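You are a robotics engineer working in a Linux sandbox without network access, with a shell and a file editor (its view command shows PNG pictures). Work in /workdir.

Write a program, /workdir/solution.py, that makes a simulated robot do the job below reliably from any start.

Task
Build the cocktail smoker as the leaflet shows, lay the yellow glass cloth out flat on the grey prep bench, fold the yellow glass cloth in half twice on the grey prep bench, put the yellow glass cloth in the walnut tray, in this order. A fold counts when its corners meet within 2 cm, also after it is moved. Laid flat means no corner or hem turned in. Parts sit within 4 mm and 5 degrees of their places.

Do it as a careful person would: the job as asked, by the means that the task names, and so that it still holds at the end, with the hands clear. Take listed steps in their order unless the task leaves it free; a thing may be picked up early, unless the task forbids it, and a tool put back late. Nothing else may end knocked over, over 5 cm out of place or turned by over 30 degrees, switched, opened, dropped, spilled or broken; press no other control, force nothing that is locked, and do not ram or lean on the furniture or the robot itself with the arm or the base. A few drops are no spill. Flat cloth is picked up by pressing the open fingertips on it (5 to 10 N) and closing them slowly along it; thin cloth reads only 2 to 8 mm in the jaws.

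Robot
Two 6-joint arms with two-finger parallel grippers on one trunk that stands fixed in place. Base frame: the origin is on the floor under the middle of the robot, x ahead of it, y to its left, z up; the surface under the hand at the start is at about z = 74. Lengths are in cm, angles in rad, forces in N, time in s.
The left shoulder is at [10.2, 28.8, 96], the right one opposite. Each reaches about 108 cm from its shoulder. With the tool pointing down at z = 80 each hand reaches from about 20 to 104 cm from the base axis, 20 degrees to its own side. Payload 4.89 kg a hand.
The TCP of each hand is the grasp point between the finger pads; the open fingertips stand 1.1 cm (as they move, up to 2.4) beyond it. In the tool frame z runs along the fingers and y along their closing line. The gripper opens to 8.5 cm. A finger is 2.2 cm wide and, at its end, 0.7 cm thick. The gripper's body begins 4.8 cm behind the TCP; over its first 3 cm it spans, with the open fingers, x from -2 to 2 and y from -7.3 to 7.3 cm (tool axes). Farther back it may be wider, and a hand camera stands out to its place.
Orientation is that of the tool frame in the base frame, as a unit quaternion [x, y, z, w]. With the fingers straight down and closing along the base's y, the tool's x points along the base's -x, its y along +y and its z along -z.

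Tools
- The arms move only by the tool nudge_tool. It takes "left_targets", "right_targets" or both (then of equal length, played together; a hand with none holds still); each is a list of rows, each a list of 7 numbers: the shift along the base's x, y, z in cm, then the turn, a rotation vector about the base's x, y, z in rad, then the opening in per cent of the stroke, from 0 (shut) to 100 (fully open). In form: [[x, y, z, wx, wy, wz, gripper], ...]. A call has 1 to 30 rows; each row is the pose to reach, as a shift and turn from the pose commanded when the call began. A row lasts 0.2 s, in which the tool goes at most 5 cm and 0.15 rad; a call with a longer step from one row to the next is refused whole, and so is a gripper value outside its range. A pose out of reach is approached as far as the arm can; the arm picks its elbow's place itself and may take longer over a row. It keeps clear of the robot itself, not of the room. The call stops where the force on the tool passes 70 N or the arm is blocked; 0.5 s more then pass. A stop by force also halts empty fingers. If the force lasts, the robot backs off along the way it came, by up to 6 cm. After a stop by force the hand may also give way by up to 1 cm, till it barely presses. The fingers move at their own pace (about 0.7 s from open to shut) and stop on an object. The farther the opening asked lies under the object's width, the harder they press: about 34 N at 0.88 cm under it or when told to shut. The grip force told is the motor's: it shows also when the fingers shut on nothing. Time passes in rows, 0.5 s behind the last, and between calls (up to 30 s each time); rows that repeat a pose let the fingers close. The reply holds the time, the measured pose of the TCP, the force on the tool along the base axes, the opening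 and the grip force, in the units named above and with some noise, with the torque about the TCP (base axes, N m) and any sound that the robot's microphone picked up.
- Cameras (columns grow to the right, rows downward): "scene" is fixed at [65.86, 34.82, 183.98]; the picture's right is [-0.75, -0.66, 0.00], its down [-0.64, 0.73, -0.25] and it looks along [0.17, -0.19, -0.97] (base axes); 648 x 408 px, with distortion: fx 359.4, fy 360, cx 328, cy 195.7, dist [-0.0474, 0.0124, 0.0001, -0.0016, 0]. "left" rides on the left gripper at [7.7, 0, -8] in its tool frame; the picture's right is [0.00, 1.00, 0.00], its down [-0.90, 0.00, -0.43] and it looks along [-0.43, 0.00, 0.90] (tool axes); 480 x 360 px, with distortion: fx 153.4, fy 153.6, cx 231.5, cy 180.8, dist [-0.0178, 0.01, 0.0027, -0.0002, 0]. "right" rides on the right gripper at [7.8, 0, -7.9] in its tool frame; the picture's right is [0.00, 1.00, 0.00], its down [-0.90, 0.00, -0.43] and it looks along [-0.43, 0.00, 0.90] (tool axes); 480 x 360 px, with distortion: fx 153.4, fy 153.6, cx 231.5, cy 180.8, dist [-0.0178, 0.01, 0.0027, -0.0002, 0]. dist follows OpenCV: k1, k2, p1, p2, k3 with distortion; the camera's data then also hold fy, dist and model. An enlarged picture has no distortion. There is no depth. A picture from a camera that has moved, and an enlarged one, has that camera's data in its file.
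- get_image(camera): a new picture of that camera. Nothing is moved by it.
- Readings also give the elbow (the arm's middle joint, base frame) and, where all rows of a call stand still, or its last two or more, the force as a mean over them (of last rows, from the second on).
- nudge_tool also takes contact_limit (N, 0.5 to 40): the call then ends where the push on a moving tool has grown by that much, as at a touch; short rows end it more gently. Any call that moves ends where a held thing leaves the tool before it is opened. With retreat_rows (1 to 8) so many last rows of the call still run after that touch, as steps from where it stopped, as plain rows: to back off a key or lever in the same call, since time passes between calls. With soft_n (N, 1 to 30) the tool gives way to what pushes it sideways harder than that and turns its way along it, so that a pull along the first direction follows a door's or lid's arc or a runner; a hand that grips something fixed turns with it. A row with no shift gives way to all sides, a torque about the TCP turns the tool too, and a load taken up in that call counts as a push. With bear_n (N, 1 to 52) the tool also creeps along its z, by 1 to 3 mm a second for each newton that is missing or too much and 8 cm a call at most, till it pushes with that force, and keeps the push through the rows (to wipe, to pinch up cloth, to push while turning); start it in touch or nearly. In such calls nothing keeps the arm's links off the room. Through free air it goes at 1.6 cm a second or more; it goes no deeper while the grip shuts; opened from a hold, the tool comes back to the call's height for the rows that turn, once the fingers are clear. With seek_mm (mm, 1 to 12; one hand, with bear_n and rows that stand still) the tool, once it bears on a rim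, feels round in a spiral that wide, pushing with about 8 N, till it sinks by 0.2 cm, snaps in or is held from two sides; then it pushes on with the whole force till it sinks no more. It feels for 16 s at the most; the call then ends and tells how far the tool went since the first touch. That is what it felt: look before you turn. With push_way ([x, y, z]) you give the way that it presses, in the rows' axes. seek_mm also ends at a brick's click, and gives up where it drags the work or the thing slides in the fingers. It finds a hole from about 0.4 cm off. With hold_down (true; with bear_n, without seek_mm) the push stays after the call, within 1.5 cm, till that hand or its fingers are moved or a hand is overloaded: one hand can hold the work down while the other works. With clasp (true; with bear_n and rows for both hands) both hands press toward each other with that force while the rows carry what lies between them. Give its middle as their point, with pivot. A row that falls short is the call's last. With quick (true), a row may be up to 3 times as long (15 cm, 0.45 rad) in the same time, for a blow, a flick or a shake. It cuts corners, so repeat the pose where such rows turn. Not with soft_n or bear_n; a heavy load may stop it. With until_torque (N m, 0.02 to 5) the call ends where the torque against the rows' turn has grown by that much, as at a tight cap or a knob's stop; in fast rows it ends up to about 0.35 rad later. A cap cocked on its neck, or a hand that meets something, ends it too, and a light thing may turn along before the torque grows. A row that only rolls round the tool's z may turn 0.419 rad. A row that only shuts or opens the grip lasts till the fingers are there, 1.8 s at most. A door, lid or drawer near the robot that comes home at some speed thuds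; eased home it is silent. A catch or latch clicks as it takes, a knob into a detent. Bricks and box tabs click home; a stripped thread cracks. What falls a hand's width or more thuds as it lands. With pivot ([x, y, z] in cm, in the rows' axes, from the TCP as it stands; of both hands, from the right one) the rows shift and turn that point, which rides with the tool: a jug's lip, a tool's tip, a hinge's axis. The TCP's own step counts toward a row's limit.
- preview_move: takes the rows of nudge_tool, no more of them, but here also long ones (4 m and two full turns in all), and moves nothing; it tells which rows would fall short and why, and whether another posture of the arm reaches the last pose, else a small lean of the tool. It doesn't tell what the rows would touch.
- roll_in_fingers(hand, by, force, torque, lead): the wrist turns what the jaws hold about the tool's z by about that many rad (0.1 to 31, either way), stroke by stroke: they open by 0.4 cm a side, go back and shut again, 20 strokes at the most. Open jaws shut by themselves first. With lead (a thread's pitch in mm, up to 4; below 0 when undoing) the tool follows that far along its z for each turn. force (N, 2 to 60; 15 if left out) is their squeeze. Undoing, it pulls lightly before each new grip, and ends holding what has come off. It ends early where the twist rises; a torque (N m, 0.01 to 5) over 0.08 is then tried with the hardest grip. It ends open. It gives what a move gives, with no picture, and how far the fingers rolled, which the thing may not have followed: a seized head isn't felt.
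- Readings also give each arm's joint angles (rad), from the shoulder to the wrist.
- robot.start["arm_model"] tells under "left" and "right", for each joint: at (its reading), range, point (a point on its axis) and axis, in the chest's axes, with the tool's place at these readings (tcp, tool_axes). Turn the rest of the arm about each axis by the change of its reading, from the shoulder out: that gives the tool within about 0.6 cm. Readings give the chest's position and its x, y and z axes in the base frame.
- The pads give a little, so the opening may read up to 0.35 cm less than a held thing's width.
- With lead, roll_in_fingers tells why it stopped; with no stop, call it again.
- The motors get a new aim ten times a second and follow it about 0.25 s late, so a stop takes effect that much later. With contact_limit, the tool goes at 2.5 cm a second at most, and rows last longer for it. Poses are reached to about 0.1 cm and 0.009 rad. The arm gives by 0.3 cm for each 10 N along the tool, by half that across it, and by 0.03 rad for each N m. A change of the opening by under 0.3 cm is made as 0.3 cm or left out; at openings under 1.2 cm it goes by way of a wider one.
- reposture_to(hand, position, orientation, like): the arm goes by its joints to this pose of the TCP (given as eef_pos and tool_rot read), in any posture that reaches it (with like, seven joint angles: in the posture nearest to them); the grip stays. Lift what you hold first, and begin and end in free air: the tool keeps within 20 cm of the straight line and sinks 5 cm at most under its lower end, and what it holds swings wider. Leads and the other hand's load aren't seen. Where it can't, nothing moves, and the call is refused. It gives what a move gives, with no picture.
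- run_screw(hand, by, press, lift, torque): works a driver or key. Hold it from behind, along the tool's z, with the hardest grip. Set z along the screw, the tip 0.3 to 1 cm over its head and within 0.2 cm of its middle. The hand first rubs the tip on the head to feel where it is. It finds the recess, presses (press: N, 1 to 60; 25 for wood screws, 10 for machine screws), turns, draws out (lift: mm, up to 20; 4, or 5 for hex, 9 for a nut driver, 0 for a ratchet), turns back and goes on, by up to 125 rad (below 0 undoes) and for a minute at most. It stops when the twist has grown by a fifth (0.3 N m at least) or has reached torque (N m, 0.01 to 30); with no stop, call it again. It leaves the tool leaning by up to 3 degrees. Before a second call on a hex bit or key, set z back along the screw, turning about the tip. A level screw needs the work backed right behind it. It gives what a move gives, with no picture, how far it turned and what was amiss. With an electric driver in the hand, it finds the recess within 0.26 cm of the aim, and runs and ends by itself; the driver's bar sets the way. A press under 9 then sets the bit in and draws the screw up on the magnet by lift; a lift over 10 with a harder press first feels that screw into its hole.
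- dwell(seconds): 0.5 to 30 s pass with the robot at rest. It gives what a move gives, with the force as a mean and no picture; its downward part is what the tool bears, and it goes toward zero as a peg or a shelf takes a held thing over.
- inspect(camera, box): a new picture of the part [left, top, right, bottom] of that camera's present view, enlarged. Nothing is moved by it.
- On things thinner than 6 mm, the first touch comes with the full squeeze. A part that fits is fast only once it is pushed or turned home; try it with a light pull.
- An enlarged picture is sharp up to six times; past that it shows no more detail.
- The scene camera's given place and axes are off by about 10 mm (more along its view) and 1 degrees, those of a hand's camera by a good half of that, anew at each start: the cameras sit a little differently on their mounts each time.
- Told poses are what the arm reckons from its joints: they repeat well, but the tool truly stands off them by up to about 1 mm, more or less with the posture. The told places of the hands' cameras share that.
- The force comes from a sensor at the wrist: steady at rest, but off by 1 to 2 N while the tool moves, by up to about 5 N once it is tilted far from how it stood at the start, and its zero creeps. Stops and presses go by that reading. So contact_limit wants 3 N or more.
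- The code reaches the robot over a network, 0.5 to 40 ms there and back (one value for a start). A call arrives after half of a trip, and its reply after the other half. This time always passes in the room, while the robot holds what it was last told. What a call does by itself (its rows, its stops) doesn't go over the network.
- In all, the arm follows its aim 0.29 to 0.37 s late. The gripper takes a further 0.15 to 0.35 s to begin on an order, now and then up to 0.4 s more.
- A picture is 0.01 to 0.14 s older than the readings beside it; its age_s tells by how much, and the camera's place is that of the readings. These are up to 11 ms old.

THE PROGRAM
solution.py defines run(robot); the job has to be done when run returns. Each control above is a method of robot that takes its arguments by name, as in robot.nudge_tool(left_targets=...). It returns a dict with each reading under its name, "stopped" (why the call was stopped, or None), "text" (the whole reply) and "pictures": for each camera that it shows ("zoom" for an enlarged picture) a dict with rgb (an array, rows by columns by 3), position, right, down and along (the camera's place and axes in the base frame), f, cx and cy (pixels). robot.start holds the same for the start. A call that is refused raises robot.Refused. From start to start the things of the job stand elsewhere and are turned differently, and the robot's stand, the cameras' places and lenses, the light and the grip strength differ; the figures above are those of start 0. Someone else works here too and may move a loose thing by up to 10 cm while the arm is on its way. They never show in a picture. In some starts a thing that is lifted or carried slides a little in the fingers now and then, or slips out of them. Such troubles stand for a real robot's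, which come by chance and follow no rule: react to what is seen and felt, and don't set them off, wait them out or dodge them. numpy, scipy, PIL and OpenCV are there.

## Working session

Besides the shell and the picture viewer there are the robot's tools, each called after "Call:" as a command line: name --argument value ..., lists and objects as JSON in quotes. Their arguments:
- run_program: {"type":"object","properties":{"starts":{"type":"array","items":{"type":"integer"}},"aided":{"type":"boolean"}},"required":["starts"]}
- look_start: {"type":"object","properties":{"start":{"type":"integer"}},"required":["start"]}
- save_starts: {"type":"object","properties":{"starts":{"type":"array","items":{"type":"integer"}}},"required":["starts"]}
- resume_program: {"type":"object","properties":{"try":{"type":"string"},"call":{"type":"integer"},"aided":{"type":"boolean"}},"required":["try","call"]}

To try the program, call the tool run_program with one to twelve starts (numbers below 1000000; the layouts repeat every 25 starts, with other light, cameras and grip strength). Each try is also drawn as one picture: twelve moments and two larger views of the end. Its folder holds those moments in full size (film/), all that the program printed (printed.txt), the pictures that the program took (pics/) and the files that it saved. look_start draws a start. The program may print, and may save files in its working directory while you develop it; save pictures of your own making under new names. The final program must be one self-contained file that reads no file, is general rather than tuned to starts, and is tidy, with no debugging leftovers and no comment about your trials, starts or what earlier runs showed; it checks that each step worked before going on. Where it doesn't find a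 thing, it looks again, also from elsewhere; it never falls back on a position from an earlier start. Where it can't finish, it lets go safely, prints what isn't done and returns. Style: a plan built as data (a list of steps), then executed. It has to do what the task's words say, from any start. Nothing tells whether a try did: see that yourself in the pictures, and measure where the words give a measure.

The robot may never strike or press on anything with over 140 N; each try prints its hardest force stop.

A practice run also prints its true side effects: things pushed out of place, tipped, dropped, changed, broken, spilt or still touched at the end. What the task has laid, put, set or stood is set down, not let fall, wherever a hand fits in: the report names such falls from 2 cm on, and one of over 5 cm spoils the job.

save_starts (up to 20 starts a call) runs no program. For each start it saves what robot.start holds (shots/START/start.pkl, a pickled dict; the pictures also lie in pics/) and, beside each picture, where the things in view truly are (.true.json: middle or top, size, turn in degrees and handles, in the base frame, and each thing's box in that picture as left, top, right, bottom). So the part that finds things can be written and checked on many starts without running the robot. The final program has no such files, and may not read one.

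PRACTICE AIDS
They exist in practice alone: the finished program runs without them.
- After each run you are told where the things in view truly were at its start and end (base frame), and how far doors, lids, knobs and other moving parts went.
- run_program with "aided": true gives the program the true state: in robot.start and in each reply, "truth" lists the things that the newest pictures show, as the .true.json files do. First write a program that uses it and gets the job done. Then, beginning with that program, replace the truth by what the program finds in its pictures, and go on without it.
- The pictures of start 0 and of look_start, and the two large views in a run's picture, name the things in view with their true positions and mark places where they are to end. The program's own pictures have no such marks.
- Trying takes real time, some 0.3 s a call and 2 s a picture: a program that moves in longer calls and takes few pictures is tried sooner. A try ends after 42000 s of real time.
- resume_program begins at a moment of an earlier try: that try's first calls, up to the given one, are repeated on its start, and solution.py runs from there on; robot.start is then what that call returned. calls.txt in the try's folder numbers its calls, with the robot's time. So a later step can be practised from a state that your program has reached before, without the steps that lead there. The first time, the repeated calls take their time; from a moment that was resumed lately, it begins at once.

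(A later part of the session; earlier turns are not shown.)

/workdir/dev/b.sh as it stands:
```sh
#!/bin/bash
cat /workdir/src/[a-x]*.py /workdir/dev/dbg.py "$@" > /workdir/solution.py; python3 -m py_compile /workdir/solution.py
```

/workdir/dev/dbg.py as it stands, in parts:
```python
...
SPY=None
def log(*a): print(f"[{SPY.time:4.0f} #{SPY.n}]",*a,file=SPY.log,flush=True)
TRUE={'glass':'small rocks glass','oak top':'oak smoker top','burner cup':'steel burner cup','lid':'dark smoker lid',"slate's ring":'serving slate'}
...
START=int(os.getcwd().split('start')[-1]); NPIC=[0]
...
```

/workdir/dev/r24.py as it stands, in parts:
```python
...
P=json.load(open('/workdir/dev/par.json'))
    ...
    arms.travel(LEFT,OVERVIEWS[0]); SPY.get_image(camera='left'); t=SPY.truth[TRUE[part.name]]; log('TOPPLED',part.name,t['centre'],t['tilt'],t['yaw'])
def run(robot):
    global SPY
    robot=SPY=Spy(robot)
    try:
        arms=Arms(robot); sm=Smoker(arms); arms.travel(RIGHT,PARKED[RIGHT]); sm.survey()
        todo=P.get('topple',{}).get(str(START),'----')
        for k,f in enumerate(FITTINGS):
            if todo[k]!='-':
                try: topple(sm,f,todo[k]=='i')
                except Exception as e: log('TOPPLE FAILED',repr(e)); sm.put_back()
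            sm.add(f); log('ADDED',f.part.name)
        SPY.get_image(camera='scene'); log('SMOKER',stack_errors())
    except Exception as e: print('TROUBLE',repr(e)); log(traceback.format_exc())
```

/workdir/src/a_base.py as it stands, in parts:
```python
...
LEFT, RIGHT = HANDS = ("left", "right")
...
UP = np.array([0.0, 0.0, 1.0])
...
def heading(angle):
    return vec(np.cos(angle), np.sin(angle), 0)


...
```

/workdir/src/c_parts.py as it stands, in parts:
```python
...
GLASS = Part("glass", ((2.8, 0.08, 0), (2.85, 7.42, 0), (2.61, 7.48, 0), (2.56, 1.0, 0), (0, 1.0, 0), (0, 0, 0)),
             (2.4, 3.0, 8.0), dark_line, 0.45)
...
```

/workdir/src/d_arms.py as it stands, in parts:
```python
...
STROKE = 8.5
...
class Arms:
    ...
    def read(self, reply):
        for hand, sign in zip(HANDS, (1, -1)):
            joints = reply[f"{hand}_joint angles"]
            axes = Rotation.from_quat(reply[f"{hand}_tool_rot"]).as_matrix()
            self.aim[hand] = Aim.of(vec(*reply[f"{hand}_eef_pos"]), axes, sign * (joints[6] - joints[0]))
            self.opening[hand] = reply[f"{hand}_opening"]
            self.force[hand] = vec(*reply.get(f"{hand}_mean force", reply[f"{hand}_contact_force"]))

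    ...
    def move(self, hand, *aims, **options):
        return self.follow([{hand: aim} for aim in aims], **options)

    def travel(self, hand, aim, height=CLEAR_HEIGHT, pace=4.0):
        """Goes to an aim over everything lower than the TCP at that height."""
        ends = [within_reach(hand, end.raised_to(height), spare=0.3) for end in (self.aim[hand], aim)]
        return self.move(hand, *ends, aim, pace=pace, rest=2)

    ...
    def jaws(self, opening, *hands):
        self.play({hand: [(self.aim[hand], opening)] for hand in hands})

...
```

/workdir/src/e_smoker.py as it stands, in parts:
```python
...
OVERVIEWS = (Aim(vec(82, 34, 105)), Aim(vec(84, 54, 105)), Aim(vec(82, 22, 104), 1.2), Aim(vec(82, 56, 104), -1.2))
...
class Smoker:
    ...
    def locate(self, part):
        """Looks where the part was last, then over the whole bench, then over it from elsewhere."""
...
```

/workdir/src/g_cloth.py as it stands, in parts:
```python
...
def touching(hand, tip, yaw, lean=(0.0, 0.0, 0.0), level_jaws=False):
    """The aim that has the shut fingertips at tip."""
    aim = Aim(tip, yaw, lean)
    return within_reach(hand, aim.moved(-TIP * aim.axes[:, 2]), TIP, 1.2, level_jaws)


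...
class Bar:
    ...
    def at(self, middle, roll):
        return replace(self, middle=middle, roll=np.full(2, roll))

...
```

Call:
run_program --starts '[10,35,8,33,0,4,20,6,3,28]' --aided true

```text
start 10: the program ran to its end; ended at 325 s after 176 calls; force stops 0; side effects: none; picture: runs/083_start10/film.png
truly, at the start (base frame, cm): serving slate middle [67.2, 53.3, 75.1], turned 4.0 degrees; small rocks glass middle [86.1, 63.8, 77.8], turned 22.0 degrees; oak smoker top middle [92.3, 42.7, 77.0], turned -8.0 degrees; steel burner cup middle [82.3, 48.8, 76.2], turned 99.0 degrees; dark smoker lid middle [82.5, 40.6, 75.9], turned -144.0 degrees; yellow glass cloth middle [81.9, 13.7, 76.0], its own corners [[84.1, 5.0, 74.1], [72.7, 12.8, 74.4], [70.1, 9.4, 74.4], [95.0, 17.1, 74.1]], 34% lying open; grey prep bench top [96.8, 17.3, 74.0], turned -90.0 degrees; cloth tray top [77.9, -20.2, 74.6], turned -97.0 degrees; smoker board middle [87.2, 47.0, 74.4], turned -97.0 degrees; walnut tray middle [77.9, -20.2, 75.3], turned -97.0 degrees
truly, at the end (base frame, cm): serving slate middle [67.2, 53.3, 75.1], turned 4.0 degrees; small rocks glass middle [67.2, 53.3, 79.2], turned 0.0 degrees; oak smoker top middle [67.2, 53.4, 84.2], turned -9.0 degrees; steel burner cup middle [67.3, 53.4, 86.1], turned 103.0 degrees; dark smoker lid middle [67.3, 53.4, 87.3], turned -140.0 degrees; yellow glass cloth middle [81.9, 13.7, 76.0], its own corners [[84.1, 5.0, 74.1], [72.7, 12.8, 74.4], [70.1, 9.4, 74.4], [95.0, 17.1, 74.1]], 34% lying open; grey prep bench top [96.8, 17.3, 74.0], turned -90.0 degrees; cloth tray top [77.9, -20.2, 74.6], turned -97.0 degrees; small white bowl middle [65.3, -47.2, 75.4], turned 180.0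 degrees; smoker board middle [87.2, 47.0, 74.4], turned -97.0 degrees; cedar block middle [78.3, -54.2, 78.9], turned -90.0 degrees; walnut tray middle [77.9, -20.2, 75.3], turned -97.0 degrees

start 35: the program ran to its end; ended at 389 s after 211 calls; force stops 0; side effects: none; picture: runs/083_start35/film.png
truly, at the start (base frame, cm): serving slate middle [67.2, 53.3, 75.1], turned 4.0 degrees; small rocks glass middle [86.1, 63.8, 77.8], turned 22.0 degrees; oak smoker top middle [92.3, 42.7, 77.0], turned -8.0 degrees; steel burner cup middle [82.3, 48.8, 76.2], turned 99.0 degrees; dark smoker lid middle [82.5, 40.6, 75.9], turned -144.0 degrees; yellow glass cloth middle [81.9, 13.7, 76.0], its own corners [[84.1, 5.0, 74.1], [72.7, 12.8, 74.4], [70.1, 9.4, 74.4], [95.0, 17.1, 74.1]], 34% lying open; grey prep bench top [96.8, 17.3, 74.0], turned -90.0 degrees; cloth tray top [77.9, -20.2, 74.6], turned -97.0 degrees; smoker board middle [87.2, 47.0, 74.4], turned -97.0 degrees
truly, at the end (base frame, cm): serving slate middle [67.2, 53.3, 75.1], turned 4.0 degrees; small rocks glass middle [67.3, 53.4, 79.2], turned 56.0 degrees; oak smoker top middle [67.3, 53.4, 84.2], turned -8.0 degrees; steel burner cup middle [67.3, 53.4, 86.1], turned 100.0 degrees; dark smoker lid middle [67.3, 53.3, 87.3], turned -144.0 degrees; yellow glass cloth middle [81.9, 13.7, 76.0], its own corners [[84.1, 5.0, 74.1], [72.7, 12.8, 74.4], [70.1, 9.4, 74.4], [95.0, 17.1, 74.1]], 34% lying open; grey prep bench top [96.8, 17.3, 74.0], turned -90.0 degrees; cloth tray top [77.9, -20.2, 74.6], turned -97.0 degrees; small white bowl middle [65.3, -47.2, 75.4], turned 180.0 degrees; smoker board middle [87.2, 47.0, 74.4], turned -97.0 degrees; cedar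 block middle [78.3, -54.2, 78.9], turned -90.0 degrees; walnut tray middle [77.9, -20.2, 75.3], turned -97.0 degrees

start 8: the program ran to its end; ended at 257 s after 142 calls; force stops 0; side effects: none; picture: runs/083_start8/film.png
truly, at the start (base frame, cm): serving slate middle [66.8, 35.5, 75.1], turned 20.0 degrees; small rocks glass middle [95.2, 54.0, 77.8], turned 26.0 degrees; oak smoker top middle [95.3, 35.2, 77.0], turned -61.0 degrees; steel burner cup middle [82.1, 46.2, 76.2], turned 39.0 degrees; dark smoker lid middle [82.3, 31.8, 75.9], turned 37.0 degrees; yellow glass cloth middle [81.9, 3.7, 76.0], its own corners [[84.1, -5.0, 74.1], [72.7, 2.8, 74.4], [70.1, -0.6, 74.4], [95.0, 7.1, 74.1]], 34% lying open; grey prep bench top [96.8, 7.3, 74.0], turned -90.0 degrees; cloth tray top [78.0, -30.0, 74.6], turned -97.0 degrees; walnut tray middle [78.0, -30.0, 75.3], turned -97.0 degrees
truly, at the end (base frame, cm): serving slate middle [66.8, 35.5, 75.1], turned 20.0 degrees; small rocks glass middle [66.9, 35.5, 79.2], turned 26.0 degrees; oak smoker top middle [66.8, 35.5, 84.2], turned -61.0 degrees; steel burner cup middle [66.8, 35.5, 86.1], turned 38.0 degrees; dark smoker lid middle [66.9, 35.5, 87.3], turned 37.0 degrees; yellow glass cloth middle [81.9, 3.7, 76.0], its own corners [[84.1, -5.0, 74.1], [72.7, 2.8, 74.4], [70.1, -0.6, 74.4], [95.0, 7.1, 74.1]], 34% lying open; grey prep bench top [96.8, 7.3, 74.0], turned -90.0 degrees; cloth tray top [78.0, -30.0, 74.6], turned -97.0 degrees; smoker board middle [88.7, 38.5, 74.4], turned -86.0 degrees; walnut tray middle [78.0, -30.0, 75.3], turned -97.0 degrees; small white bowl middle [65.3, -57.2, 75.4], turned 180.0 degrees; cedar block middle [78.3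, -64.2, 78.9], turned -90.0 degrees

start 33: the program ran to its end; ended at 276 s after 158 calls; force stops 0; side effects: none; picture: runs/083_start33/film.png
truly, at the start (base frame, cm): serving slate middle [66.8, 35.5, 75.1], turned 20.0 degrees; small rocks glass middle [95.2, 54.0, 77.8], turned 26.0 degrees; oak smoker top middle [95.3, 35.2, 77.0], turned -61.0 degrees; steel burner cup middle [82.1, 46.2, 76.2], turned 39.0 degrees; dark smoker lid middle [82.3, 31.8, 75.9], turned 37.0 degrees; yellow glass cloth middle [81.9, 3.7, 76.0], its own corners [[84.1, -5.0, 74.1], [72.7, 2.8, 74.4], [70.1, -0.6, 74.4], [95.0, 7.1, 74.1]], 34% lying open; grey prep bench top [96.8, 7.3, 74.0], turned -90.0 degrees; cloth tray top [78.0, -30.0, 74.6], turned -97.0 degrees; walnut tray middle [78.0, -30.0, 75.3], turned -97.0 degrees
truly, at the end (base frame, cm): serving slate middle [66.8, 35.5, 75.1], turned 20.0 degrees; small rocks glass middle [66.9, 35.6, 79.2], turned 26.0 degrees; oak smoker top middle [66.9, 35.6, 84.2], turned -64.0 degrees; steel burner cup middle [66.9, 35.6, 86.1], turned 38.0 degrees; dark smoker lid middle [66.8, 35.7, 87.3], turned 37.0 degrees; yellow glass cloth middle [81.9, 3.7, 76.0], its own corners [[84.1, -5.0, 74.1], [72.7, 2.8, 74.4], [70.1, -0.6, 74.4], [95.0, 7.1, 74.1]], 34% lying open; grey prep bench top [96.8, 7.3, 74.0], turned -90.0 degrees; cloth tray top [78.0, -30.0, 74.6], turned -97.0 degrees; smoker board middle [88.7, 38.5, 74.4], turned -86.0 degrees; walnut tray middle [78.0, -30.0, 75.3], turned -97.0 degrees; small white bowl middle [65.3, -57.2, 75.4], turned 180.0 degrees; cedar block middle [78.3, -64.2, 78.9], turned -90.0 degrees

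start 0: the program ran to its end; ended at 256 s after 142 calls; force stops 0; side effects: none; picture: runs/083_start0/film.png
truly, at the start (base frame, cm): serving slate middle [67.6, 31.7, 75.1], turned -116.0 degrees; small rocks glass middle [90.2, 48.8, 77.8], turned -44.0 degrees; oak smoker top middle [93.7, 28.8, 77.0], turned -179.0 degrees; steel burner cup middle [84.3, 37.9, 76.2], turned -179.0 degrees; dark smoker lid middle [83.4, 31.5, 75.9], turned 87.0 degrees; yellow glass cloth middle [81.9, -1.3, 76.0], its own corners [[84.1, -10.0, 74.1], [72.7, -2.2, 74.4], [70.1, -5.6, 74.4], [95.0, 2.1, 74.1]], 34% lying open; grey prep bench top [96.8, 2.3, 74.0], turned -90.0 degrees; cloth tray top [75.5, -36.6, 74.6], turned -86.0 degrees; walnut tray middle [75.5, -36.6, 75.3], turned -86.0 degrees; smoker board middle [89.4, 33.5, 74.4], turned -89.0 degrees
truly, at the end (base frame, cm): serving slate middle [67.6, 31.7, 75.1], turned -116.0 degrees; small rocks glass middle [67.6, 31.7, 79.2], turned -44.0 degrees; oak smoker top middle [67.6, 31.8, 84.2], turned -179.0 degrees; steel burner cup middle [67.6, 31.8, 86.1], turned 151.0 degrees; dark smoker lid middle [67.6, 31.8, 87.3], turned 87.0 degrees; yellow glass cloth middle [81.9, -1.3, 76.0], its own corners [[84.1, -10.0, 74.1], [72.7, -2.2, 74.4], [70.1, -5.6, 74.4], [95.0, 2.1, 74.1]], 34% lying open; grey prep bench top [96.8, 2.3, 74.0], turned -90.0 degrees; cloth tray top [75.5, -36.6, 74.6], turned -86.0 degrees; walnut tray middle [75.5, -36.6, 75.3], turned -86.0 degrees; smoker board middle [89.4, 33.5, 74.4], turned -89.0 degrees; small white bowl middle [65.3, -62.2, 75.4], turned 180.0 degrees

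start 4: the program ran to its end; ended at 270 s after 148 calls; force stops 0; side effects: none; picture: runs/083_start4/film.png
truly, at the start (base frame, cm): serving slate middle [65.4, 30.4, 75.1], turned 33.0 degrees; small rocks glass middle [93.4, 38.5, 78.7], turned 74.0 degrees; oak smoker top middle [96.1, 25.8, 76.7], turned 45.0 degrees; steel burner cup middle [82.5, 40.6, 76.2], turned 174.0 degrees; dark smoker lid middle [77.6, 27.8, 75.6], turned -9.0 degrees; yellow glass cloth middle [81.9, -1.3, 76.0], its own corners [[84.1, -10.0, 74.1], [72.7, -2.2, 74.4], [70.1, -5.6, 74.4], [95.0, 2.1, 74.1]], 34% lying open; grey prep bench top [96.8, 2.3, 74.0], turned -90.0 degrees; cloth tray top [77.4, -28.6, 74.6], turned -82.0 degrees; walnut tray middle [77.4, -28.6, 75.3], turned -82.0 degrees; smoker board middle [87.1, 35.7, 74.4], turned -96.0 degrees
truly, at the end (base frame, cm): serving slate middle [65.4, 30.4, 75.1], turned 33.0 degrees; small rocks glass middle [65.6, 30.4, 79.2], turned 75.0 degrees; oak smoker top middle [65.6, 30.4, 84.2], turned 59.0 degrees; steel burner cup middle [65.6, 30.5, 86.1], turned 175.0 degrees; dark smoker lid middle [65.7, 30.4, 87.3], turned -9.0 degrees; yellow glass cloth middle [81.9, -1.3, 76.0], its own corners [[84.1, -10.0, 74.1], [72.7, -2.2, 74.4], [70.1, -5.6, 74.4], [95.0, 2.1, 74.1]], 34% lying open; grey prep bench top [96.8, 2.3, 74.0], turned -90.0 degrees; cloth tray top [77.4, -28.6, 74.6], turned -82.0 degrees; smoker board middle [87.1, 35.7, 74.4], turned -96.0 degrees; walnut tray middle [77.4, -28.6, 75.3], turned -82.0 degrees; small white bowl middle [65.3, -62.2, 75.4], turned 180.0 degrees

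start 20: the program ran to its end; ended at 285 s after 158 calls; force stops 0; side effects: none; picture: runs/083_start20/film.png
truly, at the start (base frame, cm): serving slate middle [65.7, 37.0, 75.1], turned -8.0 degrees; small rocks glass middle [95.0, 39.7, 78.7], turned 35.0 degrees; oak smoker top middle [94.9, 26.3, 76.7], turned -35.0 degrees; steel burner cup middle [81.8, 42.4, 76.2], turned 0.0 degrees; dark smoker lid middle [79.2, 28.4, 75.7], turned -125.0 degrees; yellow glass cloth middle [81.9, -1.3, 76.0], its own corners [[84.1, -10.0, 74.1], [72.7, -2.2, 74.4], [70.1, -5.6, 74.4], [95.0, 2.1, 74.1]], 34% lying open; grey prep bench top [96.8, 2.3, 74.0], turned -90.0 degrees; cloth tray top [78.0, -39.0, 74.6], turned -90.0 degrees; walnut tray middle [78.0, -39.0, 75.3], turned -90.0 degrees
truly, at the end (base frame, cm): serving slate middle [65.7, 37.0, 75.1], turned -8.0 degrees; small rocks glass middle [65.7, 37.0, 79.2], turned 35.0 degrees; oak smoker top middle [65.8, 37.0, 84.2], turned 8.0 degrees; steel burner cup middle [65.8, 37.0, 86.1], turned 1.0 degrees; dark smoker lid middle [65.8, 37.1, 87.3], turned -127.0 degrees; yellow glass cloth middle [81.9, -1.3, 76.0], its own corners [[84.1, -10.0, 74.1], [72.7, -2.2, 74.4], [70.1, -5.6, 74.4], [95.0, 2.1, 74.1]], 34% lying open; grey prep bench top [96.8, 2.3, 74.0], turned -90.0 degrees; cloth tray top [78.0, -39.0, 74.6], turned -90.0 degrees; smoker board middle [88.0, 36.4, 74.4], turned -83.0 degrees; walnut tray middle [78.0, -39.0, 75.3], turned -90.0 degrees; small white bowl middle [65.3, -62.2, 75.4], turned 180.0 degrees

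start 6: the program ran to its end; ended at 312 s after 171 calls; force stops 0; side effects: none; picture: runs/083_start6/film.png
truly, at the start (base frame, cm): serving slate middle [65.1, 29.4, 75.1], turned 158.0 degrees; small rocks glass middle [94.0, 46.1, 78.4], turned 126.0 degrees; oak smoker top middle [90.8, 28.7, 77.0], turned -131.0 degrees; steel burner cup middle [82.8, 42.3, 76.2], turned 160.0 degrees; dark smoker lid middle [79.0, 29.3, 75.9], turned 24.0 degrees; yellow glass cloth middle [81.9, -1.3, 76.0], its own corners [[84.1, -10.0, 74.1], [72.7, -2.2, 74.4], [70.1, -5.6, 74.4], [95.0, 2.1, 74.1]], 34% lying open; grey prep bench top [96.8, 2.3, 74.0], turned -90.0 degrees; cloth tray top [76.7, -34.6, 74.6], turned -86.0 degrees; walnut tray middle [76.7, -34.6, 75.3], turned -86.0 degrees; smoker board middle [84.8, 36.4, 74.4], turned -99.0 degrees
truly, at the end (base frame, cm): serving slate middle [65.1, 29.4, 75.1], turned 158.0 degrees; small rocks glass middle [65.1, 29.3, 79.2], turned 81.0 degrees; oak smoker top middle [65.1, 29.3, 84.2], turned -139.0 degrees; steel burner cup middle [65.1, 29.2, 86.1], turned 163.0 degrees; dark smoker lid middle [65.1, 29.1, 87.3], turned 53.0 degrees; yellow glass cloth middle [81.9, -1.3, 76.0], its own corners [[84.1, -10.0, 74.1], [72.7, -2.2, 74.4], [70.1, -5.6, 74.4], [95.0, 2.1, 74.1]], 34% lying open; grey prep bench top [96.8, 2.3, 74.0], turned -90.0 degrees; cloth tray top [76.7, -34.6, 74.6], turned -86.0 degrees; smoker board middle [84.8, 36.4, 74.4], turned -99.0 degrees; walnut tray middle [76.7, -34.6, 75.3], turned -86.0 degrees; small white bowl middle [65.3, -62.2, 75.4], turned 180.0 degrees

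start 3: the program ran to its end; ended at 389 s after 206 calls; force stops 0; side effects: none; picture: runs/083_start3/film.png
truly, at the start (base frame, cm): serving slate middle [65.5, 27.3, 75.1], turned -97.0 degrees; small rocks glass middle [96.6, 39.6, 78.4], turned 5.0 degrees; oak smoker top middle [95.0, 26.7, 77.0], turned -162.0 degrees; steel burner cup middle [81.0, 44.5, 75.4], turned -129.0 degrees; dark smoker lid middle [82.3, 34.0, 75.9], turned -13.0 degrees; yellow glass cloth middle [81.9, -1.2, 76.0], its own corners [[84.1, -10.0, 74.1], [72.7, -2.1, 74.4], [70.1, -5.6, 74.4], [95.0, 2.2, 74.1]], 34% lying open; grey prep bench top [96.8, 2.3, 74.0], turned -90.0 degrees; cloth tray top [77.9, -37.1, 74.6], turned -88.0 degrees; smoker board middle [87.0, 33.0, 74.4], turned -83.0 degrees
truly, at the end (base frame, cm): serving slate middle [65.5, 27.3, 75.1], turned -97.0 degrees; small rocks glass middle [65.5, 27.3, 79.2], turned 131.0 degrees; oak smoker top middle [65.5, 27.2, 84.2], turned -163.0 degrees; steel burner cup middle [65.5, 27.2, 86.1], turned -67.0 degrees; dark smoker lid middle [65.6, 27.1, 87.3], turned -12.0 degrees; yellow glass cloth middle [81.9, -1.2, 76.0], its own corners [[84.1, -10.0, 74.1], [72.7, -2.1, 74.4], [70.1, -5.6, 74.4], [95.0, 2.2, 74.1]], 34% lying open; grey prep bench top [96.8, 2.3, 74.0], turned -90.0 degrees; cloth tray top [77.9, -37.1, 74.6], turned -88.0 degrees; walnut tray middle [77.9, -37.1, 75.3], turned -88.0 degrees; smoker board middle [87.0, 33.0, 74.4], turned -83.0 degrees; small white bowl middle [65.3, -62.2, 75.4], turned 180.0 degrees

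start 28: the program ran to its end; ended at 376 s after 204 calls; force stops 0; side effects: none; picture: runs/083_start28/film.png
truly, at the start (base frame, cm): serving slate middle [65.5, 27.2, 75.1], turned -97.0 degrees; small rocks glass middle [96.6, 39.5, 78.4], turned 5.0 degrees; oak smoker top middle [95.0, 26.7, 77.0], turned -162.0 degrees; steel burner cup middle [81.0, 44.5, 75.4], turned -129.0 degrees; dark smoker lid middle [82.3, 33.9, 75.9], turned -13.0 degrees; yellow glass cloth middle [81.9, -1.3, 76.0], its own corners [[84.1, -10.0, 74.1], [72.7, -2.2, 74.4], [70.1, -5.6, 74.4], [95.0, 2.1, 74.1]], 34% lying open; grey prep bench top [96.8, 2.3, 74.0], turned -90.0 degrees; cloth tray top [77.9, -37.2, 74.6], turned -88.0 degrees; smoker board middle [87.0, 32.9, 74.4], turned -83.0 degrees; walnut tray middle [77.9, -37.2, 75.3], turned -88.0 degrees
truly, at the end (base frame, cm): serving slate middle [65.5, 27.2, 75.1], turned -97.0 degrees; small rocks glass middle [65.4, 27.4, 79.2], turned 135.0 degrees; oak smoker top middle [65.4, 27.3, 84.2], turned -165.0 degrees; steel burner cup middle [65.5, 27.3, 86.1], turned -67.0 degrees; dark smoker lid middle [65.5, 27.2, 87.3], turned -12.0 degrees; yellow glass cloth middle [81.9, -1.3, 76.0], its own corners [[84.1, -10.0, 74.1], [72.7, -2.2, 74.4], [70.1, -5.6, 74.4], [95.0, 2.1, 74.1]], 34% lying open; grey prep bench top [96.8, 2.3, 74.0], turned -90.0 degrees; cloth tray top [77.9, -37.2, 74.6], turned -88.0 degrees; walnut tray middle [77.9, -37.2, 75.3], turned -88.0 degrees; smoker board middle [87.0, 32.9, 74.4], turned -83.0 degrees; small white bowl middle [65.3, -62.2, 75.4], turned 180.0 degrees
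```

```bash
cd /workdir; for s in 10 35 8 33 0 4 20 6 3 28; do echo "== $s"; sed -n '/TOPPLE/,/ADDED glass/p' runs/083_start$s/log.txt | grep -vE "stays glass True|feel 0.0" | cut -c1-130 | head -24; grep -E "SMOKER|STOP|SHORT" runs/083_start$s/log.txt | cut -c1-120; done
```

```text
== 10
[ 116 #29] TOPPLED glass [69.9, 30.3, 77.8] 0 0.0
[ 123 #31] fit     glass        [86.02 61.27 78.4 ] t152 s0.01 err [16.12 30.97  0.6 ] tilt 0 -470.98
[ 163 #35] fit     glass        [69.93 30.29 77.66] t0 s0.69 err [ 0.03 -0.01 -0.14] tilt 0 195.81
[ 163 #35] plan_grasp (array([69.9, 30.3, 79.6]), 0.0, 0.0)
[ 176 #40] pick True 5.56
[ 176 #40] plan_setting (array([67.2, 53.3, 81.1]), 0.0, 0.0)
[ 179 #41] stays slate's ring True
[ 185 #44] feel 0.79
[ 197 #50] fit     glass        [67.16 53.35 79.15] t0 s0.79 err [-0.04  0.05 -0.05] tilt 0 303.85
[ 197 #50] ADDED glass
[ 113 #28]    STOP stopped in row 4 (left hand): the held thing left the tool; the commanded pose is now the measured on
[ 324 #101] SMOKER [0.  0.  4.1]/0 [0.  0.1 9.1]/0 [ 0.1  0.1 11. ]/0 [ 0.1  0.1 12.2]/0
== 35
[ 128 #33] TOPPLED glass [67.4, 32.4, 76.9] 89 -61.0
[ 135 #35] fit     glass        [85.16 62.43 78.11] t68 s0.02 err [17.76 30.03  1.21] tilt 89 -511.19
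[ 172 #39] fit     glass        [67.34 32.36 76.92] t90 s0.62 err [-0.06 -0.04  0.02] tilt 89 125.31
[ 172 #39] plan_grasp (array([66. , 31.6, 77.5]), 0.54, -0.45)
[ 182 #44] pick True 5.6
[ 182 #44] plan_setting (array([66.7, 53. , 80.8]), -2.6, 1.11)
[ 196 #49] feel 0.53
[ 210 #55] fit     glass        [67.27 53.32 79.24] t0 s0.73 err [-0.03 -0.08  0.04] tilt 0 238.76
[ 210 #55] ADDED glass
[ 388 #118] SMOKER [0.1 0.1 4.1]/0 [0.1 0.1 9.1]/0 [ 0.1  0.1 11. ]/0 [ 0.1  0.  12.2]/0
== 8
[  80 #15] TOPPLE FAILED AttributeError("'NoneType' object has no attribute 'moved'")
[  86 #17] feel 0.42
[  96 #22] fit     glass        [95.12 54.19 77.78] t0 s0.70 err [-0.08  0.09 -0.02] tilt 0 209.65
[  96 #22] plan_grasp (array([95.1, 54.2, 79.7]), 0.0, 0.0)
[ 108 #27] pick True 5.58
[ 108 #27] plan_setting (array([66.7, 35.6, 81.1]), 0.0, -0.0)
[ 112 #28] stays slate's ring True
[ 118 #31] feel 0.35
[ 130 #37] fit     glass        [66.73 35.59 79.24] t0 s0.75 err [-0.07  0.09  0.04] tilt 0 264.15
[ 130 #37] ADDED glass
[ 255 #88] SMOKER [0.1 0.  4.1]/0 [0.  0.  9.1]/0 [ 0.  0. 11.]/0 [ 0.1  0.  12.2]/0
== 33
[ 103 #27] TOPPLE FAILED AttributeError("'NoneType' object has no attribute 'lean'")
[ 109 #29] feel 0.43
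[ 120 #34] fit     glass        [92.09 62.12 77.78] t0 s0.71 err [-0.01  0.02 -0.02] tilt 0 221.51
[ 120 #34] plan_grasp (array([92.1, 62.1, 79.7]), 0.0, 0.0)
[ 131 #39] pick True 5.57
[ 131 #39] plan_setting (array([66.8, 35.6, 81.1]), -0.0, -0.0)
[ 135 #40] stays slate's ring True
[ 141 #43] feel 0.78
[ 152 #49] fit     glass        [66.86 35.61 79.22] t0 s0.76 err [-0.04  0.01  0.02] tilt 0 272.11
[ 152 #49] ADDED glass
[ 274 #100] SMOKER [0.1 0.1 4.1]/0 [0.1 0.1 9.1]/0 [ 0.1  0.1 11. ]/0 [ 0.   0.2 12.2]/0
== 0
[  80 #15] TOPPLE FAILED AttributeError("'NoneType' object has no attribute 'moved'")
[  85 #17] feel 0.4
[  96 #22] fit     glass        [90.11 48.77 77.73] t0 s0.68 err [-0.09 -0.03 -0.07] tilt 0 190.48
[  96 #22] plan_grasp (array([90.1, 48.8, 79.6]), 0.0, 0.0)
[ 108 #27] pick True 5.67
[ 108 #27] plan_setting (array([67.5, 31.7, 81.1]), 0.0, 0.0)
[ 112 #28] stays slate's ring True
[ 118 #31] feel 0.41
[ 129 #37] fit     glass        [67.52 31.73 79.18] t0 s0.73 err [-0.08  0.03 -0.02] tilt 0 241.01
[ 129 #37] ADDED glass
[ 255 #88] SMOKER [0.  0.  4.1]/0 [0.  0.1 9.1]/0 [ 0.   0.1 11. ]/0 [ 0.   0.1 12.2]/0
== 4
[  82 #15] TOPPLE FAILED AttributeError("'NoneType' object has no attribute 'moved'")
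[  88 #17] feel 0.38
[  99 #22] fit     glass        [93.36 38.5  78.7 ] t0 s0.65 err [-0.04  0.    0.  ] tilt 0 161.05
[  99 #22] plan_grasp (array([93.4, 38.5, 80.6]), 0.0, 0.0)
[ 111 #27] pick True 5.63
[ 111 #27] plan_setting (array([65.4, 30.5, 81.1]), -0.0, 0.0)
[ 114 #28] stays slate's ring True
[ 120 #31] feel 0.46
[ 132 #37] fit     glass        [65.49 30.47 79.19] t1 s0.70 err [-0.01  0.07 -0.01] tilt 0 214.72
[ 132 #37] ADDED glass
[ 268 #93] SMOKER [0.2 0.  4.1]/0 [0.2 0.  9.1]/0 [ 0.2  0.1 11. ]/0 [ 0.3  0.  12.2]/0
== 20
[ 107 #27] TOPPLE FAILED AttributeError("'NoneType' object has no attribute 'lean'")
[ 113 #29] feel 0.41
[ 124 #34] fit     glass        [90.06 58.04 77.83] t0 s0.73 err [-0.04  0.14  0.03] tilt 0 245.61
[ 124 #34] plan_grasp (array([90.1, 58. , 79.7]), 0.0, 0.0)
[ 136 #39] pick True 5.69
[ 136 #39] plan_setting (array([65.8, 37.1, 81.1]), 0.0, 0.0)
[ 139 #40] stays slate's ring True
[ 146 #43] feel 0.38
[ 157 #49] fit     glass        [65.72 37.12 79.25] t0 s0.75 err [0.02 0.12 0.05] tilt 0 264.56
[ 157 #49] ADDED glass
[ 284 #100] SMOKER [0.  0.  4.1]/0 [0.1 0.  9.1]/0 [ 0.1  0.  11. ]/0 [ 0.1  0.1 12.2]/0
== 6
[ 107 #27] TOPPLE FAILED AttributeError("'NoneType' object has no attribute 'lean'")
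[ 113 #29] feel 0.42
[ 124 #34] fit     glass        [97.07 55.94 77.79] t0 s0.66 err [-0.03 -0.06 -0.01] tilt 0 165.57
[ 124 #34] plan_grasp (array([97. , 55.9, 79.7]), 0.0, -0.14)
[ 136 #39] pick True 5.64
[ 136 #39] plan_setting (array([65. , 29.3, 81.1]), 0.0, -0.14)
[ 140 #40] stays slate's ring True
[ 147 #43] feel 0.41
[ 158 #49] fit     glass        [65.12 29.25 79.17] t1 s0.73 err [ 0.02 -0.05 -0.03] tilt 0 241.78
[ 158 #49] ADDED glass
[ 181 #57]    STOP stopped in row 6 (left hand): the held thing left the tool; the commanded pose is now the measured on
[ 311 #109] SMOKER [ 0.  -0.1  4.1]/0 [ 0.  -0.1  9.1]/0 [ 0.  -0.2 11. ]/0 [ 0.  -0.3 12.2]/0
== 3
[ 176 #44] TOPPLED glass [81.6, 58.1, 76.9] 89 176.0
[ 183 #46] fit     glass        [98.54 42.06 75.92] t102 s0.05 err [ 16.94 -16.04  -0.98] tilt 89 -471.61
[ 222 #50] fit     glass        [81.6  58.12 76.85] t89 s0.64 err [ 0.    0.02 -0.05] tilt 89 150.57
[ 222 #50] plan_grasp (array([81.6, 59.7, 77.4]), -1.58, -0.44)
[ 236 #55] pick True 5.72
[ 236 #55] plan_setting (array([65.8, 26.6, 80.6]), -1.05, 1.13)
[ 247 #59] feel 0.45
[ 259 #65] fit     glass        [65.49 27.19 79.07] t0 s0.73 err [-0.01 -0.11 -0.13] tilt 0 242.75
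[ 259 #65] ADDED glass
[ 387 #116] SMOKER [0.  0.  4.1]/0 [ 0.  -0.1  9.1]/0 [ 0.  -0.1 11. ]/0 [ 0.1 -0.2 12.2]/0
== 28
[ 139 #40] TOPPLED glass [70.4, 50.0, 76.9] 89 166.0
[ 146 #42] fit     glass        [99.29 37.59 75.15] t104 s0.06 err [ 28.89 -12.41  -1.75] tilt 89 -465.47
[ 185 #46] fit     glass        [70.49 50.04 76.96] t91 s0.53 err [0.09 0.04 0.06] tilt 89 34.69
[ 185 #46] plan_grasp (array([70.8, 51.6, 77.5]), -1.76, -0.46)
[ 200 #51] pick True 5.72
[ 200 #51] plan_setting (array([65.9, 26.7, 80.7]), -0.98, 1.12)
[ 210 #55] feel 0.48
[ 222 #61] fit     glass        [65.5  27.32 79.12] t1 s0.71 err [ 0.1  -0.08 -0.08] tilt 0 220.98
[ 222 #61] ADDED glass
[ 374 #127] SMOKER [-0.1  0.2  4.1]/0 [-0.1  0.1  9.1]/0 [ 0.   0.1 11. ]/0 [ 0.   0.  12.2]/0
```

```bash
cd /workdir; python3 - <<'E'
p='dev/r24.py'; s=open(p).read()
s=s.replace("def run(robot):","""def knock(sm,b):
    arms=sm.arms; pose=sm.locate(GLASS); top=pose.at(6.9); d=heading(b)
    arms.grip[LEFT]=0
    way=[touching(LEFT,top+k*d+h*UP,0) for k,h in ((-5,3),(-5,0),(-1,0),(2.5,0),(2.5,6))]
    arms.travel(LEFT,way[0]); arms.move(LEFT,*way[1:],pace=1.2); arms.jaws(STROKE,LEFT)
    arms.travel(LEFT,OVERVIEWS[0]); SPY.get_image(camera='left'); t=SPY.truth[TRUE['glass']]; log('TOPPLED',t['centre'],t['tilt'],t['yaw'])
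def run(robot):""")
s=s.replace("            if todo[k]!='-':","            if k==0 and str(START) in P.get('knock',{}): knock(sm,P['knock'][str(START)])\n            if P.get('only')==k: return\n            if todo[k]!='-':")
open(p,'w').write(s)
E
echo '{"only":1,"knock":{"8":1.5,"33":1.9,"14":1.2,"39":0.7,"9":1.6,"7":0.9}}' > dev/par.json; dev/b.sh dev/r24.py
```

```text
(no output)
```

Call:
run_program --starts '[8,33,14,39,9,7]' --aided true

```text
start 8: the program ran to its end; ended at 160 s after 82 calls; force stops 0; side effects: none; picture: runs/084_start8/film.png
truly, at the start (base frame, cm): serving slate middle [66.8, 35.5, 75.1], turned 20.0 degrees; small rocks glass middle [95.2, 54.0, 77.8], turned 26.0 degrees; oak smoker top middle [95.3, 35.2, 77.0], turned -61.0 degrees; steel burner cup middle [82.1, 46.2, 76.2], turned 39.0 degrees; dark smoker lid middle [82.3, 31.8, 75.9], turned 37.0 degrees; yellow glass cloth middle [81.9, 3.7, 76.0], its own corners [[84.1, -5.0, 74.1], [72.7, 2.8, 74.4], [70.1, -0.6, 74.4], [95.0, 7.1, 74.1]], 34% lying open; grey prep bench top [96.8, 7.3, 74.0], turned -90.0 degrees; cloth tray top [78.0, -30.0, 74.6], turned -97.0 degrees; walnut tray middle [78.0, -30.0, 75.3], turned -97.0 degrees
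truly, at the end (base frame, cm): serving slate middle [66.8, 35.5, 75.1], turned 20.0 degrees; small rocks glass middle [66.8, 35.5, 79.2], turned 25.0 degrees; oak smoker top middle [95.3, 35.2, 77.0], turned -61.0 degrees; steel burner cup middle [82.1, 46.2, 76.2], turned 39.0 degrees; dark smoker lid middle [82.3, 31.8, 75.9], turned 37.0 degrees; yellow glass cloth middle [81.9, 3.7, 76.0], its own corners [[84.1, -5.0, 74.1], [72.7, 2.8, 74.4], [70.1, -0.6, 74.4], [95.0, 7.1, 74.1]], 34% lying open; grey prep bench top [96.8, 7.3, 74.0], turned -90.0 degrees; cloth tray top [78.0, -30.0, 74.6], turned -97.0 degrees; smoker board middle [88.7, 38.5, 74.4], turned -86.0 degrees; walnut tray middle [78.0, -30.0, 75.3], turned -97.0 degrees; small white bowl middle [65.3, -57.2, 75.4], turned 180.0 degrees; cedar block middle [78.3, -64.2, 78.9], turned -90.0 degrees

start 33: the program ran to its end; ended at 156 s after 82 calls; force stops 0; side effects: none; picture: runs/084_start33/film.png
truly, at the start (base frame, cm): serving slate middle [66.8, 35.5, 75.1], turned 20.0 degrees; small rocks glass middle [95.2, 54.0, 77.8], turned 26.0 degrees; oak smoker top middle [95.3, 35.2, 77.0], turned -61.0 degrees; steel burner cup middle [82.1, 46.2, 76.2], turned 39.0 degrees; dark smoker lid middle [82.3, 31.8, 75.9], turned 37.0 degrees; yellow glass cloth middle [81.9, 3.7, 76.0], its own corners [[84.1, -5.0, 74.1], [72.7, 2.8, 74.4], [70.1, -0.6, 74.4], [95.0, 7.1, 74.1]], 34% lying open; grey prep bench top [96.8, 7.3, 74.0], turned -90.0 degrees; cloth tray top [78.0, -30.0, 74.6], turned -97.0 degrees; walnut tray middle [78.0, -30.0, 75.3], turned -97.0 degrees
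truly, at the end (base frame, cm): serving slate middle [66.8, 35.5, 75.1], turned 20.0 degrees; small rocks glass middle [66.8, 35.6, 79.2], turned 26.0 degrees; oak smoker top middle [95.3, 35.2, 77.0], turned -61.0 degrees; steel burner cup middle [82.1, 46.2, 76.2], turned 39.0 degrees; dark smoker lid middle [82.3, 31.8, 75.9], turned 37.0 degrees; yellow glass cloth middle [81.9, 3.7, 76.0], its own corners [[84.1, -5.0, 74.1], [72.7, 2.8, 74.4], [70.1, -0.6, 74.4], [95.0, 7.1, 74.1]], 34% lying open; grey prep bench top [96.8, 7.3, 74.0], turned -90.0 degrees; cloth tray top [78.0, -30.0, 74.6], turned -97.0 degrees; smoker board middle [88.7, 38.5, 74.4], turned -86.0 degrees; walnut tray middle [78.0, -30.0, 75.3], turned -97.0 degrees; small white bowl middle [65.3, -57.2, 75.4], turned 180.0 degrees; cedar block middle [78.3, -64.2, 78.9], turned -90.0 degrees

start 14: the program ran to its end; ended at 167 s after 82 calls; force stops 0; side effects: none; picture: runs/084_start14/film.png
truly, at the start (base frame, cm): serving slate middle [67.8, 35.7, 75.1], turned 117.0 degrees; small rocks glass middle [96.2, 59.2, 77.8], turned 29.0 degrees; oak smoker top middle [90.4, 36.1, 77.0], turned -123.0 degrees; steel burner cup middle [83.9, 51.4, 76.2], turned -114.0 degrees; dark smoker lid middle [81.8, 39.0, 75.9], turned 176.0 degrees; yellow glass cloth middle [81.9, 8.7, 76.0], its own corners [[84.1, 0.0, 74.1], [72.7, 7.8, 74.4], [70.1, 4.4, 74.4], [95.0, 12.1, 74.1]], 34% lying open; grey prep bench top [96.8, 12.3, 74.0], turned -90.0 degrees; cloth tray top [75.6, -26.2, 74.6], turned -83.0 degrees; smoker board middle [87.1, 43.1, 74.4], turned -94.0 degrees; walnut tray middle [75.6, -26.2, 75.3], turned -83.0 degrees
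truly, at the end (base frame, cm): serving slate middle [67.8, 35.7, 75.1], turned 117.0 degrees; small rocks glass middle [67.9, 35.7, 79.2], turned 47.0 degrees; oak smoker top middle [90.4, 36.1, 77.0], turned -123.0 degrees; steel burner cup middle [83.9, 51.4, 76.2], turned -114.0 degrees; dark smoker lid middle [81.8, 39.0, 75.9], turned 176.0 degrees; yellow glass cloth middle [81.9, 8.7, 76.0], its own corners [[84.1, 0.0, 74.1], [72.7, 7.8, 74.4], [70.1, 4.4, 74.4], [95.0, 12.1, 74.1]], 34% lying open; grey prep bench top [96.8, 12.3, 74.0], turned -90.0 degrees; cloth tray top [75.6, -26.2, 74.6], turned -83.0 degrees; smoker board middle [87.1, 43.1, 74.4], turned -94.0 degrees; small white bowl middle [65.3, -52.2, 75.4], turned 180.0 degrees; walnut tray middle [75.6, -26.2, 75.3], turned -83.0 degrees; cedar block middle [78.3, -59.2, 78.9], turned -90.0 degrees

start 39: the program ran to its end; ended at 167 s after 82 calls; force stops 0; side effects: none; picture: runs/084_start39/film.png
truly, at the start (base frame, cm): serving slate middle [67.8, 35.7, 75.1], turned 117.0 degrees; small rocks glass middle [96.2, 59.2, 77.8], turned 29.0 degrees; oak smoker top middle [90.4, 36.1, 77.0], turned -123.0 degrees; steel burner cup middle [83.9, 51.4, 76.2], turned -114.0 degrees; dark smoker lid middle [81.8, 39.0, 75.9], turned 176.0 degrees; yellow glass cloth middle [81.9, 8.7, 76.0], its own corners [[84.1, 0.0, 74.1], [72.7, 7.8, 74.4], [70.1, 4.4, 74.4], [95.0, 12.1, 74.1]], 34% lying open; grey prep bench top [96.8, 12.3, 74.0], turned -90.0 degrees; cloth tray top [75.6, -26.2, 74.6], turned -83.0 degrees; smoker board middle [87.1, 43.1, 74.4], turned -94.0 degrees; walnut tray middle [75.6, -26.2, 75.3], turned -83.0 degrees
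truly, at the end (base frame, cm): serving slate middle [67.8, 35.7, 75.1], turned 117.0 degrees; small rocks glass middle [67.8, 35.7, 79.2], turned 36.0 degrees; oak smoker top middle [90.4, 36.1, 77.0], turned -123.0 degrees; steel burner cup middle [83.9, 51.4, 76.2], turned -114.0 degrees; dark smoker lid middle [81.8, 39.0, 75.9], turned 176.0 degrees; yellow glass cloth middle [81.9, 8.7, 76.0], its own corners [[84.1, 0.0, 74.1], [72.7, 7.8, 74.4], [70.1, 4.4, 74.4], [95.0, 12.1, 74.1]], 34% lying open; grey prep bench top [96.8, 12.3, 74.0], turned -90.0 degrees; cloth tray top [75.6, -26.2, 74.6], turned -83.0 degrees; smoker board middle [87.1, 43.1, 74.4], turned -94.0 degrees; small white bowl middle [65.3, -52.2, 75.4], turned 180.0 degrees; walnut tray middle [75.6, -26.2, 75.3], turned -83.0 degrees; cedar block middle [78.3, -59.2, 78.9], turned -90.0 degrees

start 9: the program ran to its end; ended at 190 s after 93 calls; force stops 0; side effects: none; picture: runs/084_start9/film.png
truly, at the start (base frame, cm): serving slate middle [71.8, 42.8, 75.1], turned -59.0 degrees; small rocks glass middle [94.7, 63.1, 77.8], turned -27.0 degrees; oak smoker top middle [95.9, 38.7, 76.6], turned 148.0 degrees; steel burner cup middle [86.5, 59.1, 76.2], turned 89.0 degrees; dark smoker lid middle [85.5, 39.4, 75.7], turned -90.0 degrees; yellow glass cloth middle [86.9, 13.8, 76.0], its own corners [[89.1, 5.0, 74.1], [77.7, 12.9, 74.4], [75.1, 9.4, 74.4], [100.0, 17.2, 74.1]], 34% lying open; grey prep bench top [101.8, 17.3, 74.0], turned -90.0 degrees; cloth tray top [80.0, -20.4, 74.6], turned -89.0 degrees; walnut tray middle [80.0, -20.4, 75.3], turned -89.0 degrees
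truly, at the end (base frame, cm): serving slate middle [71.8, 42.8, 75.1], turned -59.0 degrees; small rocks glass middle [71.8, 42.8, 79.2], turned -5.0 degrees; oak smoker top middle [95.9, 38.7, 76.6], turned 148.0 degrees; steel burner cup middle [86.5, 59.1, 76.2], turned 89.0 degrees; dark smoker lid middle [85.5, 39.4, 75.7], turned -90.0 degrees; yellow glass cloth middle [86.9, 13.8, 76.0], its own corners [[89.1, 5.0, 74.1], [77.7, 12.9, 74.4], [75.1, 9.4, 74.4], [100.0, 17.2, 74.1]], 34% lying open; grey prep bench top [101.8, 17.3, 74.0], turned -90.0 degrees; cloth tray top [80.0, -20.4, 74.6], turned -89.0 degrees; smoker board middle [91.8, 49.8, 74.4], turned -90.0 degrees; small white bowl middle [70.3, -47.2, 75.4], turned 180.0 degrees; walnut tray middle [80.0, -20.4, 75.3], turned -89.0 degrees; cedar block middle [83.3, -54.2, 78.9], turned -90.0 degrees

start 7: the program ran to its end; ended at 167 s after 82 calls; force stops 0; side effects: none; picture: runs/084_start7/film.png
truly, at the start (base frame, cm): serving slate middle [66.4, 44.5, 75.1], turned 89.0 degrees; small rocks glass middle [89.0, 63.5, 77.8], turned -42.0 degrees; oak smoker top middle [96.2, 39.5, 77.0], turned 148.0 degrees; steel burner cup middle [84.3, 52.6, 76.2], turned 171.0 degrees; dark smoker lid middle [80.2, 40.8, 75.9], turned 170.0 degrees; yellow glass cloth middle [81.9, 13.7, 76.0], its own corners [[84.1, 5.0, 74.1], [72.7, 12.8, 74.4], [70.1, 9.4, 74.4], [95.0, 17.1, 74.1]], 34% lying open; grey prep bench top [96.8, 17.3, 74.0], turned -90.0 degrees; cloth tray top [75.3, -16.5, 74.6], turned -96.0 degrees; walnut tray middle [75.3, -16.5, 75.3], turned -96.0 degrees; smoker board middle [88.5, 47.4, 74.4], turned -99.0 degrees
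truly, at the end (base frame, cm): serving slate middle [66.4, 44.5, 75.1], turned 89.0 degrees; small rocks glass middle [66.5, 44.5, 79.2], turned -29.0 degrees; oak smoker top middle [96.2, 39.5, 77.0], turned 148.0 degrees; steel burner cup middle [84.3, 52.6, 76.2], turned 171.0 degrees; dark smoker lid middle [80.2, 40.8, 75.9], turned 170.0 degrees; yellow glass cloth middle [81.9, 13.7, 76.0], its own corners [[84.1, 5.0, 74.1], [72.7, 12.8, 74.4], [70.1, 9.4, 74.4], [95.0, 17.1, 74.1]], 34% lying open; grey prep bench top [96.8, 17.3, 74.0], turned -90.0 degrees; cloth tray top [75.3, -16.5, 74.6], turned -96.0 degrees; smoker board middle [88.5, 47.4, 74.4], turned -99.0 degrees; small white bowl middle [65.3, -47.2, 75.4], turned 180.0 degrees; cedar block middle [78.3, -54.2, 78.9], turned -90.0 degrees; walnut tray middle [75.3, -16.5, 75.3], turned -96.0 degrees
```

```bash
cd /workdir; for s in 8 33 14 39 9 7; do echo "== $s"; sed -n '/TOPPLE/,$p' runs/084_start$s/log.txt | grep -vE "stays glass True|feel 0.0" | cut -c1-130 | head -24; done
```

```text
== 8
[  82 #14] TOPPLED [95.6, 59.9, 77.8] 0 25.0
[  89 #16] fit     glass        [94.4  54.72 79.99] t72 s0.07 err [-1.2  -5.18  2.19] tilt 0 -456.63
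[ 127 #20] fit     glass        [95.43 59.97 77.8 ] t0 s0.69 err [-0.17  0.07 -0.  ] tilt 0 200.19
[ 127 #20] plan_grasp (array([95.3, 60. , 79.7]), 0.0, -0.14)
[ 138 #25] pick True 5.58
[ 138 #25] plan_setting (array([66.6, 35.6, 81.1]), -0.0, -0.14)
[ 142 #26] stays slate's ring True
[ 149 #29] feel 0.38
[ 160 #35] fit     glass        [66.71 35.59 79.19] t0 s0.74 err [-0.09  0.09 -0.01] tilt 0 253.7
[ 160 #35] ADDED glass
== 33
[  77 #14] TOPPLED [94.1, 59.8, 77.8] 0 25.0
[  84 #16] fit     glass        [94.55 54.32 81.04] t95 s0.05 err [ 0.45 -5.48  3.24] tilt 0 -473.28
[ 125 #20] fit     glass        [94.05 59.9  77.83] t0 s0.67 err [-0.05  0.1   0.03] tilt 0 176.58
[ 125 #20] plan_grasp (array([94.1, 59.9, 79.7]), 0.0, 0.0)
[ 136 #25] pick True 5.6
[ 136 #25] plan_setting (array([66.8, 35.6, 81.1]), 0.01, 0.0)
[ 140 #26] stays slate's ring True
[ 145 #29] feel 0.87
[ 156 #35] fit     glass        [66.84 35.66 79.26] t0 s0.76 err [0.04 0.06 0.06] tilt 0 277.92
[ 156 #35] ADDED glass
== 14
[  83 #14] TOPPLED [97.3, 64.9, 77.8] 0 47.0
[  90 #16] fit     glass        [97.45 59.44 77.78] t18 s0.07 err [ 0.15 -5.46 -0.02] tilt 0 -450.43
[ 132 #20] fit     glass        [97.29 64.9  77.79] t1 s0.67 err [-0.01  0.   -0.01] tilt 0 177.12
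[ 132 #20] plan_grasp (array([97.2, 64.9, 79.7]), 0.0, -0.14)
[ 144 #25] pick True 5.65
[ 144 #25] plan_setting (array([67.8, 35.7, 81.1]), 0.0, -0.14)
[ 149 #26] stays slate's ring True
[ 155 #29] feel 0.44
[ 167 #35] fit     glass        [67.89 35.74 79.2 ] t0 s0.72 err [-0.01  0.04  0.  ] tilt 0 231.52
[ 167 #35] ADDED glass
== 39
[  82 #14] TOPPLED [100.5, 63.4, 77.8] 0 36.0
[  89 #16] fit     glass        [96.73 59.24 80.92] t68 s0.05 err [-3.77 -4.16  3.12] tilt 0 -477.56
[ 131 #20] fit     glass        [100.54  63.41  77.78] t0 s0.66 err [ 0.04  0.01 -0.02] tilt 0 166.74
[ 131 #20] plan_grasp (array([100.3,  63.4,  79.7]), 0.0, -0.28)
[ 144 #25] pick True 5.72
[ 144 #25] plan_setting (array([67.6, 35.7, 81.1]), 0.0, -0.28)
[ 148 #26] stays slate's ring True
[ 155 #29] feel 0.41
[ 167 #35] fit     glass        [67.84 35.68 79.15] t0 s0.73 err [ 0.04 -0.02 -0.05] tilt 0 247.3
[ 167 #35] ADDED glass
== 9
[  85 #14] TOPPLED [102.6, 66.9, 77.8] 0 -5.0
[  92 #16] fit     glass        [96.37 62.97 77.23] t95 s0.07 err [-6.23 -3.93 -0.57] tilt 0 -454.57
[ 134 #20] fit     glass        [102.63  67.02  77.79] t1 s0.56 err [ 0.03  0.12 -0.01] tilt 0 63.72
[ 134 #20] plan_grasp (array([102.4,  67. ,  79.6]), 0.0, -0.42)
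[ 143 #23] stays glass False
[ 147 #26] pick False 8.53
[ 155 #29] fit     glass        [102.63  67.02  77.8 ] t1 s0.55 err [0.03 0.12 0.  ] tilt 0 51.18
[ 155 #29] plan_grasp (array([102.3,  67. ,  79.6]), 0.0, -0.42)
[ 167 #34] pick True 5.65
[ 167 #34] plan_setting (array([71.6, 42.9, 81. ]), 0.0, -0.42)
[ 171 #35] stays slate's ring True
[ 177 #38] feel 0.41
[ 190 #44] fit     glass        [71.82 42.93 79.15] t0 s0.73 err [ 0.02  0.13 -0.05] tilt 0 238.01
[ 190 #44] ADDED glass
== 7
[  84 #14] TOPPLED [92.7, 68.6, 77.8] 0 -29.0
[  91 #16] fit     glass        [89.8  63.09 78.48] t102 s0.04 err [-2.9  -5.51  0.68] tilt 0 -486.45
[ 133 #20] fit     glass        [92.68 68.52 77.79] t0 s0.60 err [-0.02 -0.08 -0.01] tilt 0 110.78
[ 133 #20] plan_grasp (array([92.7, 68.5, 79.7]), 0.0, 0.0)
[ 145 #25] pick True 5.64
[ 145 #25] plan_setting (array([66.4, 44.5, 81.1]), 0.0, -0.01)
[ 149 #26] stays slate's ring True
[ 155 #29] feel 0.4
[ 167 #35] fit     glass        [66.42 44.55 79.16] t0 s0.75 err [-0.08  0.05 -0.04] tilt 0 267.62
[ 167 #35] ADDED glass
```

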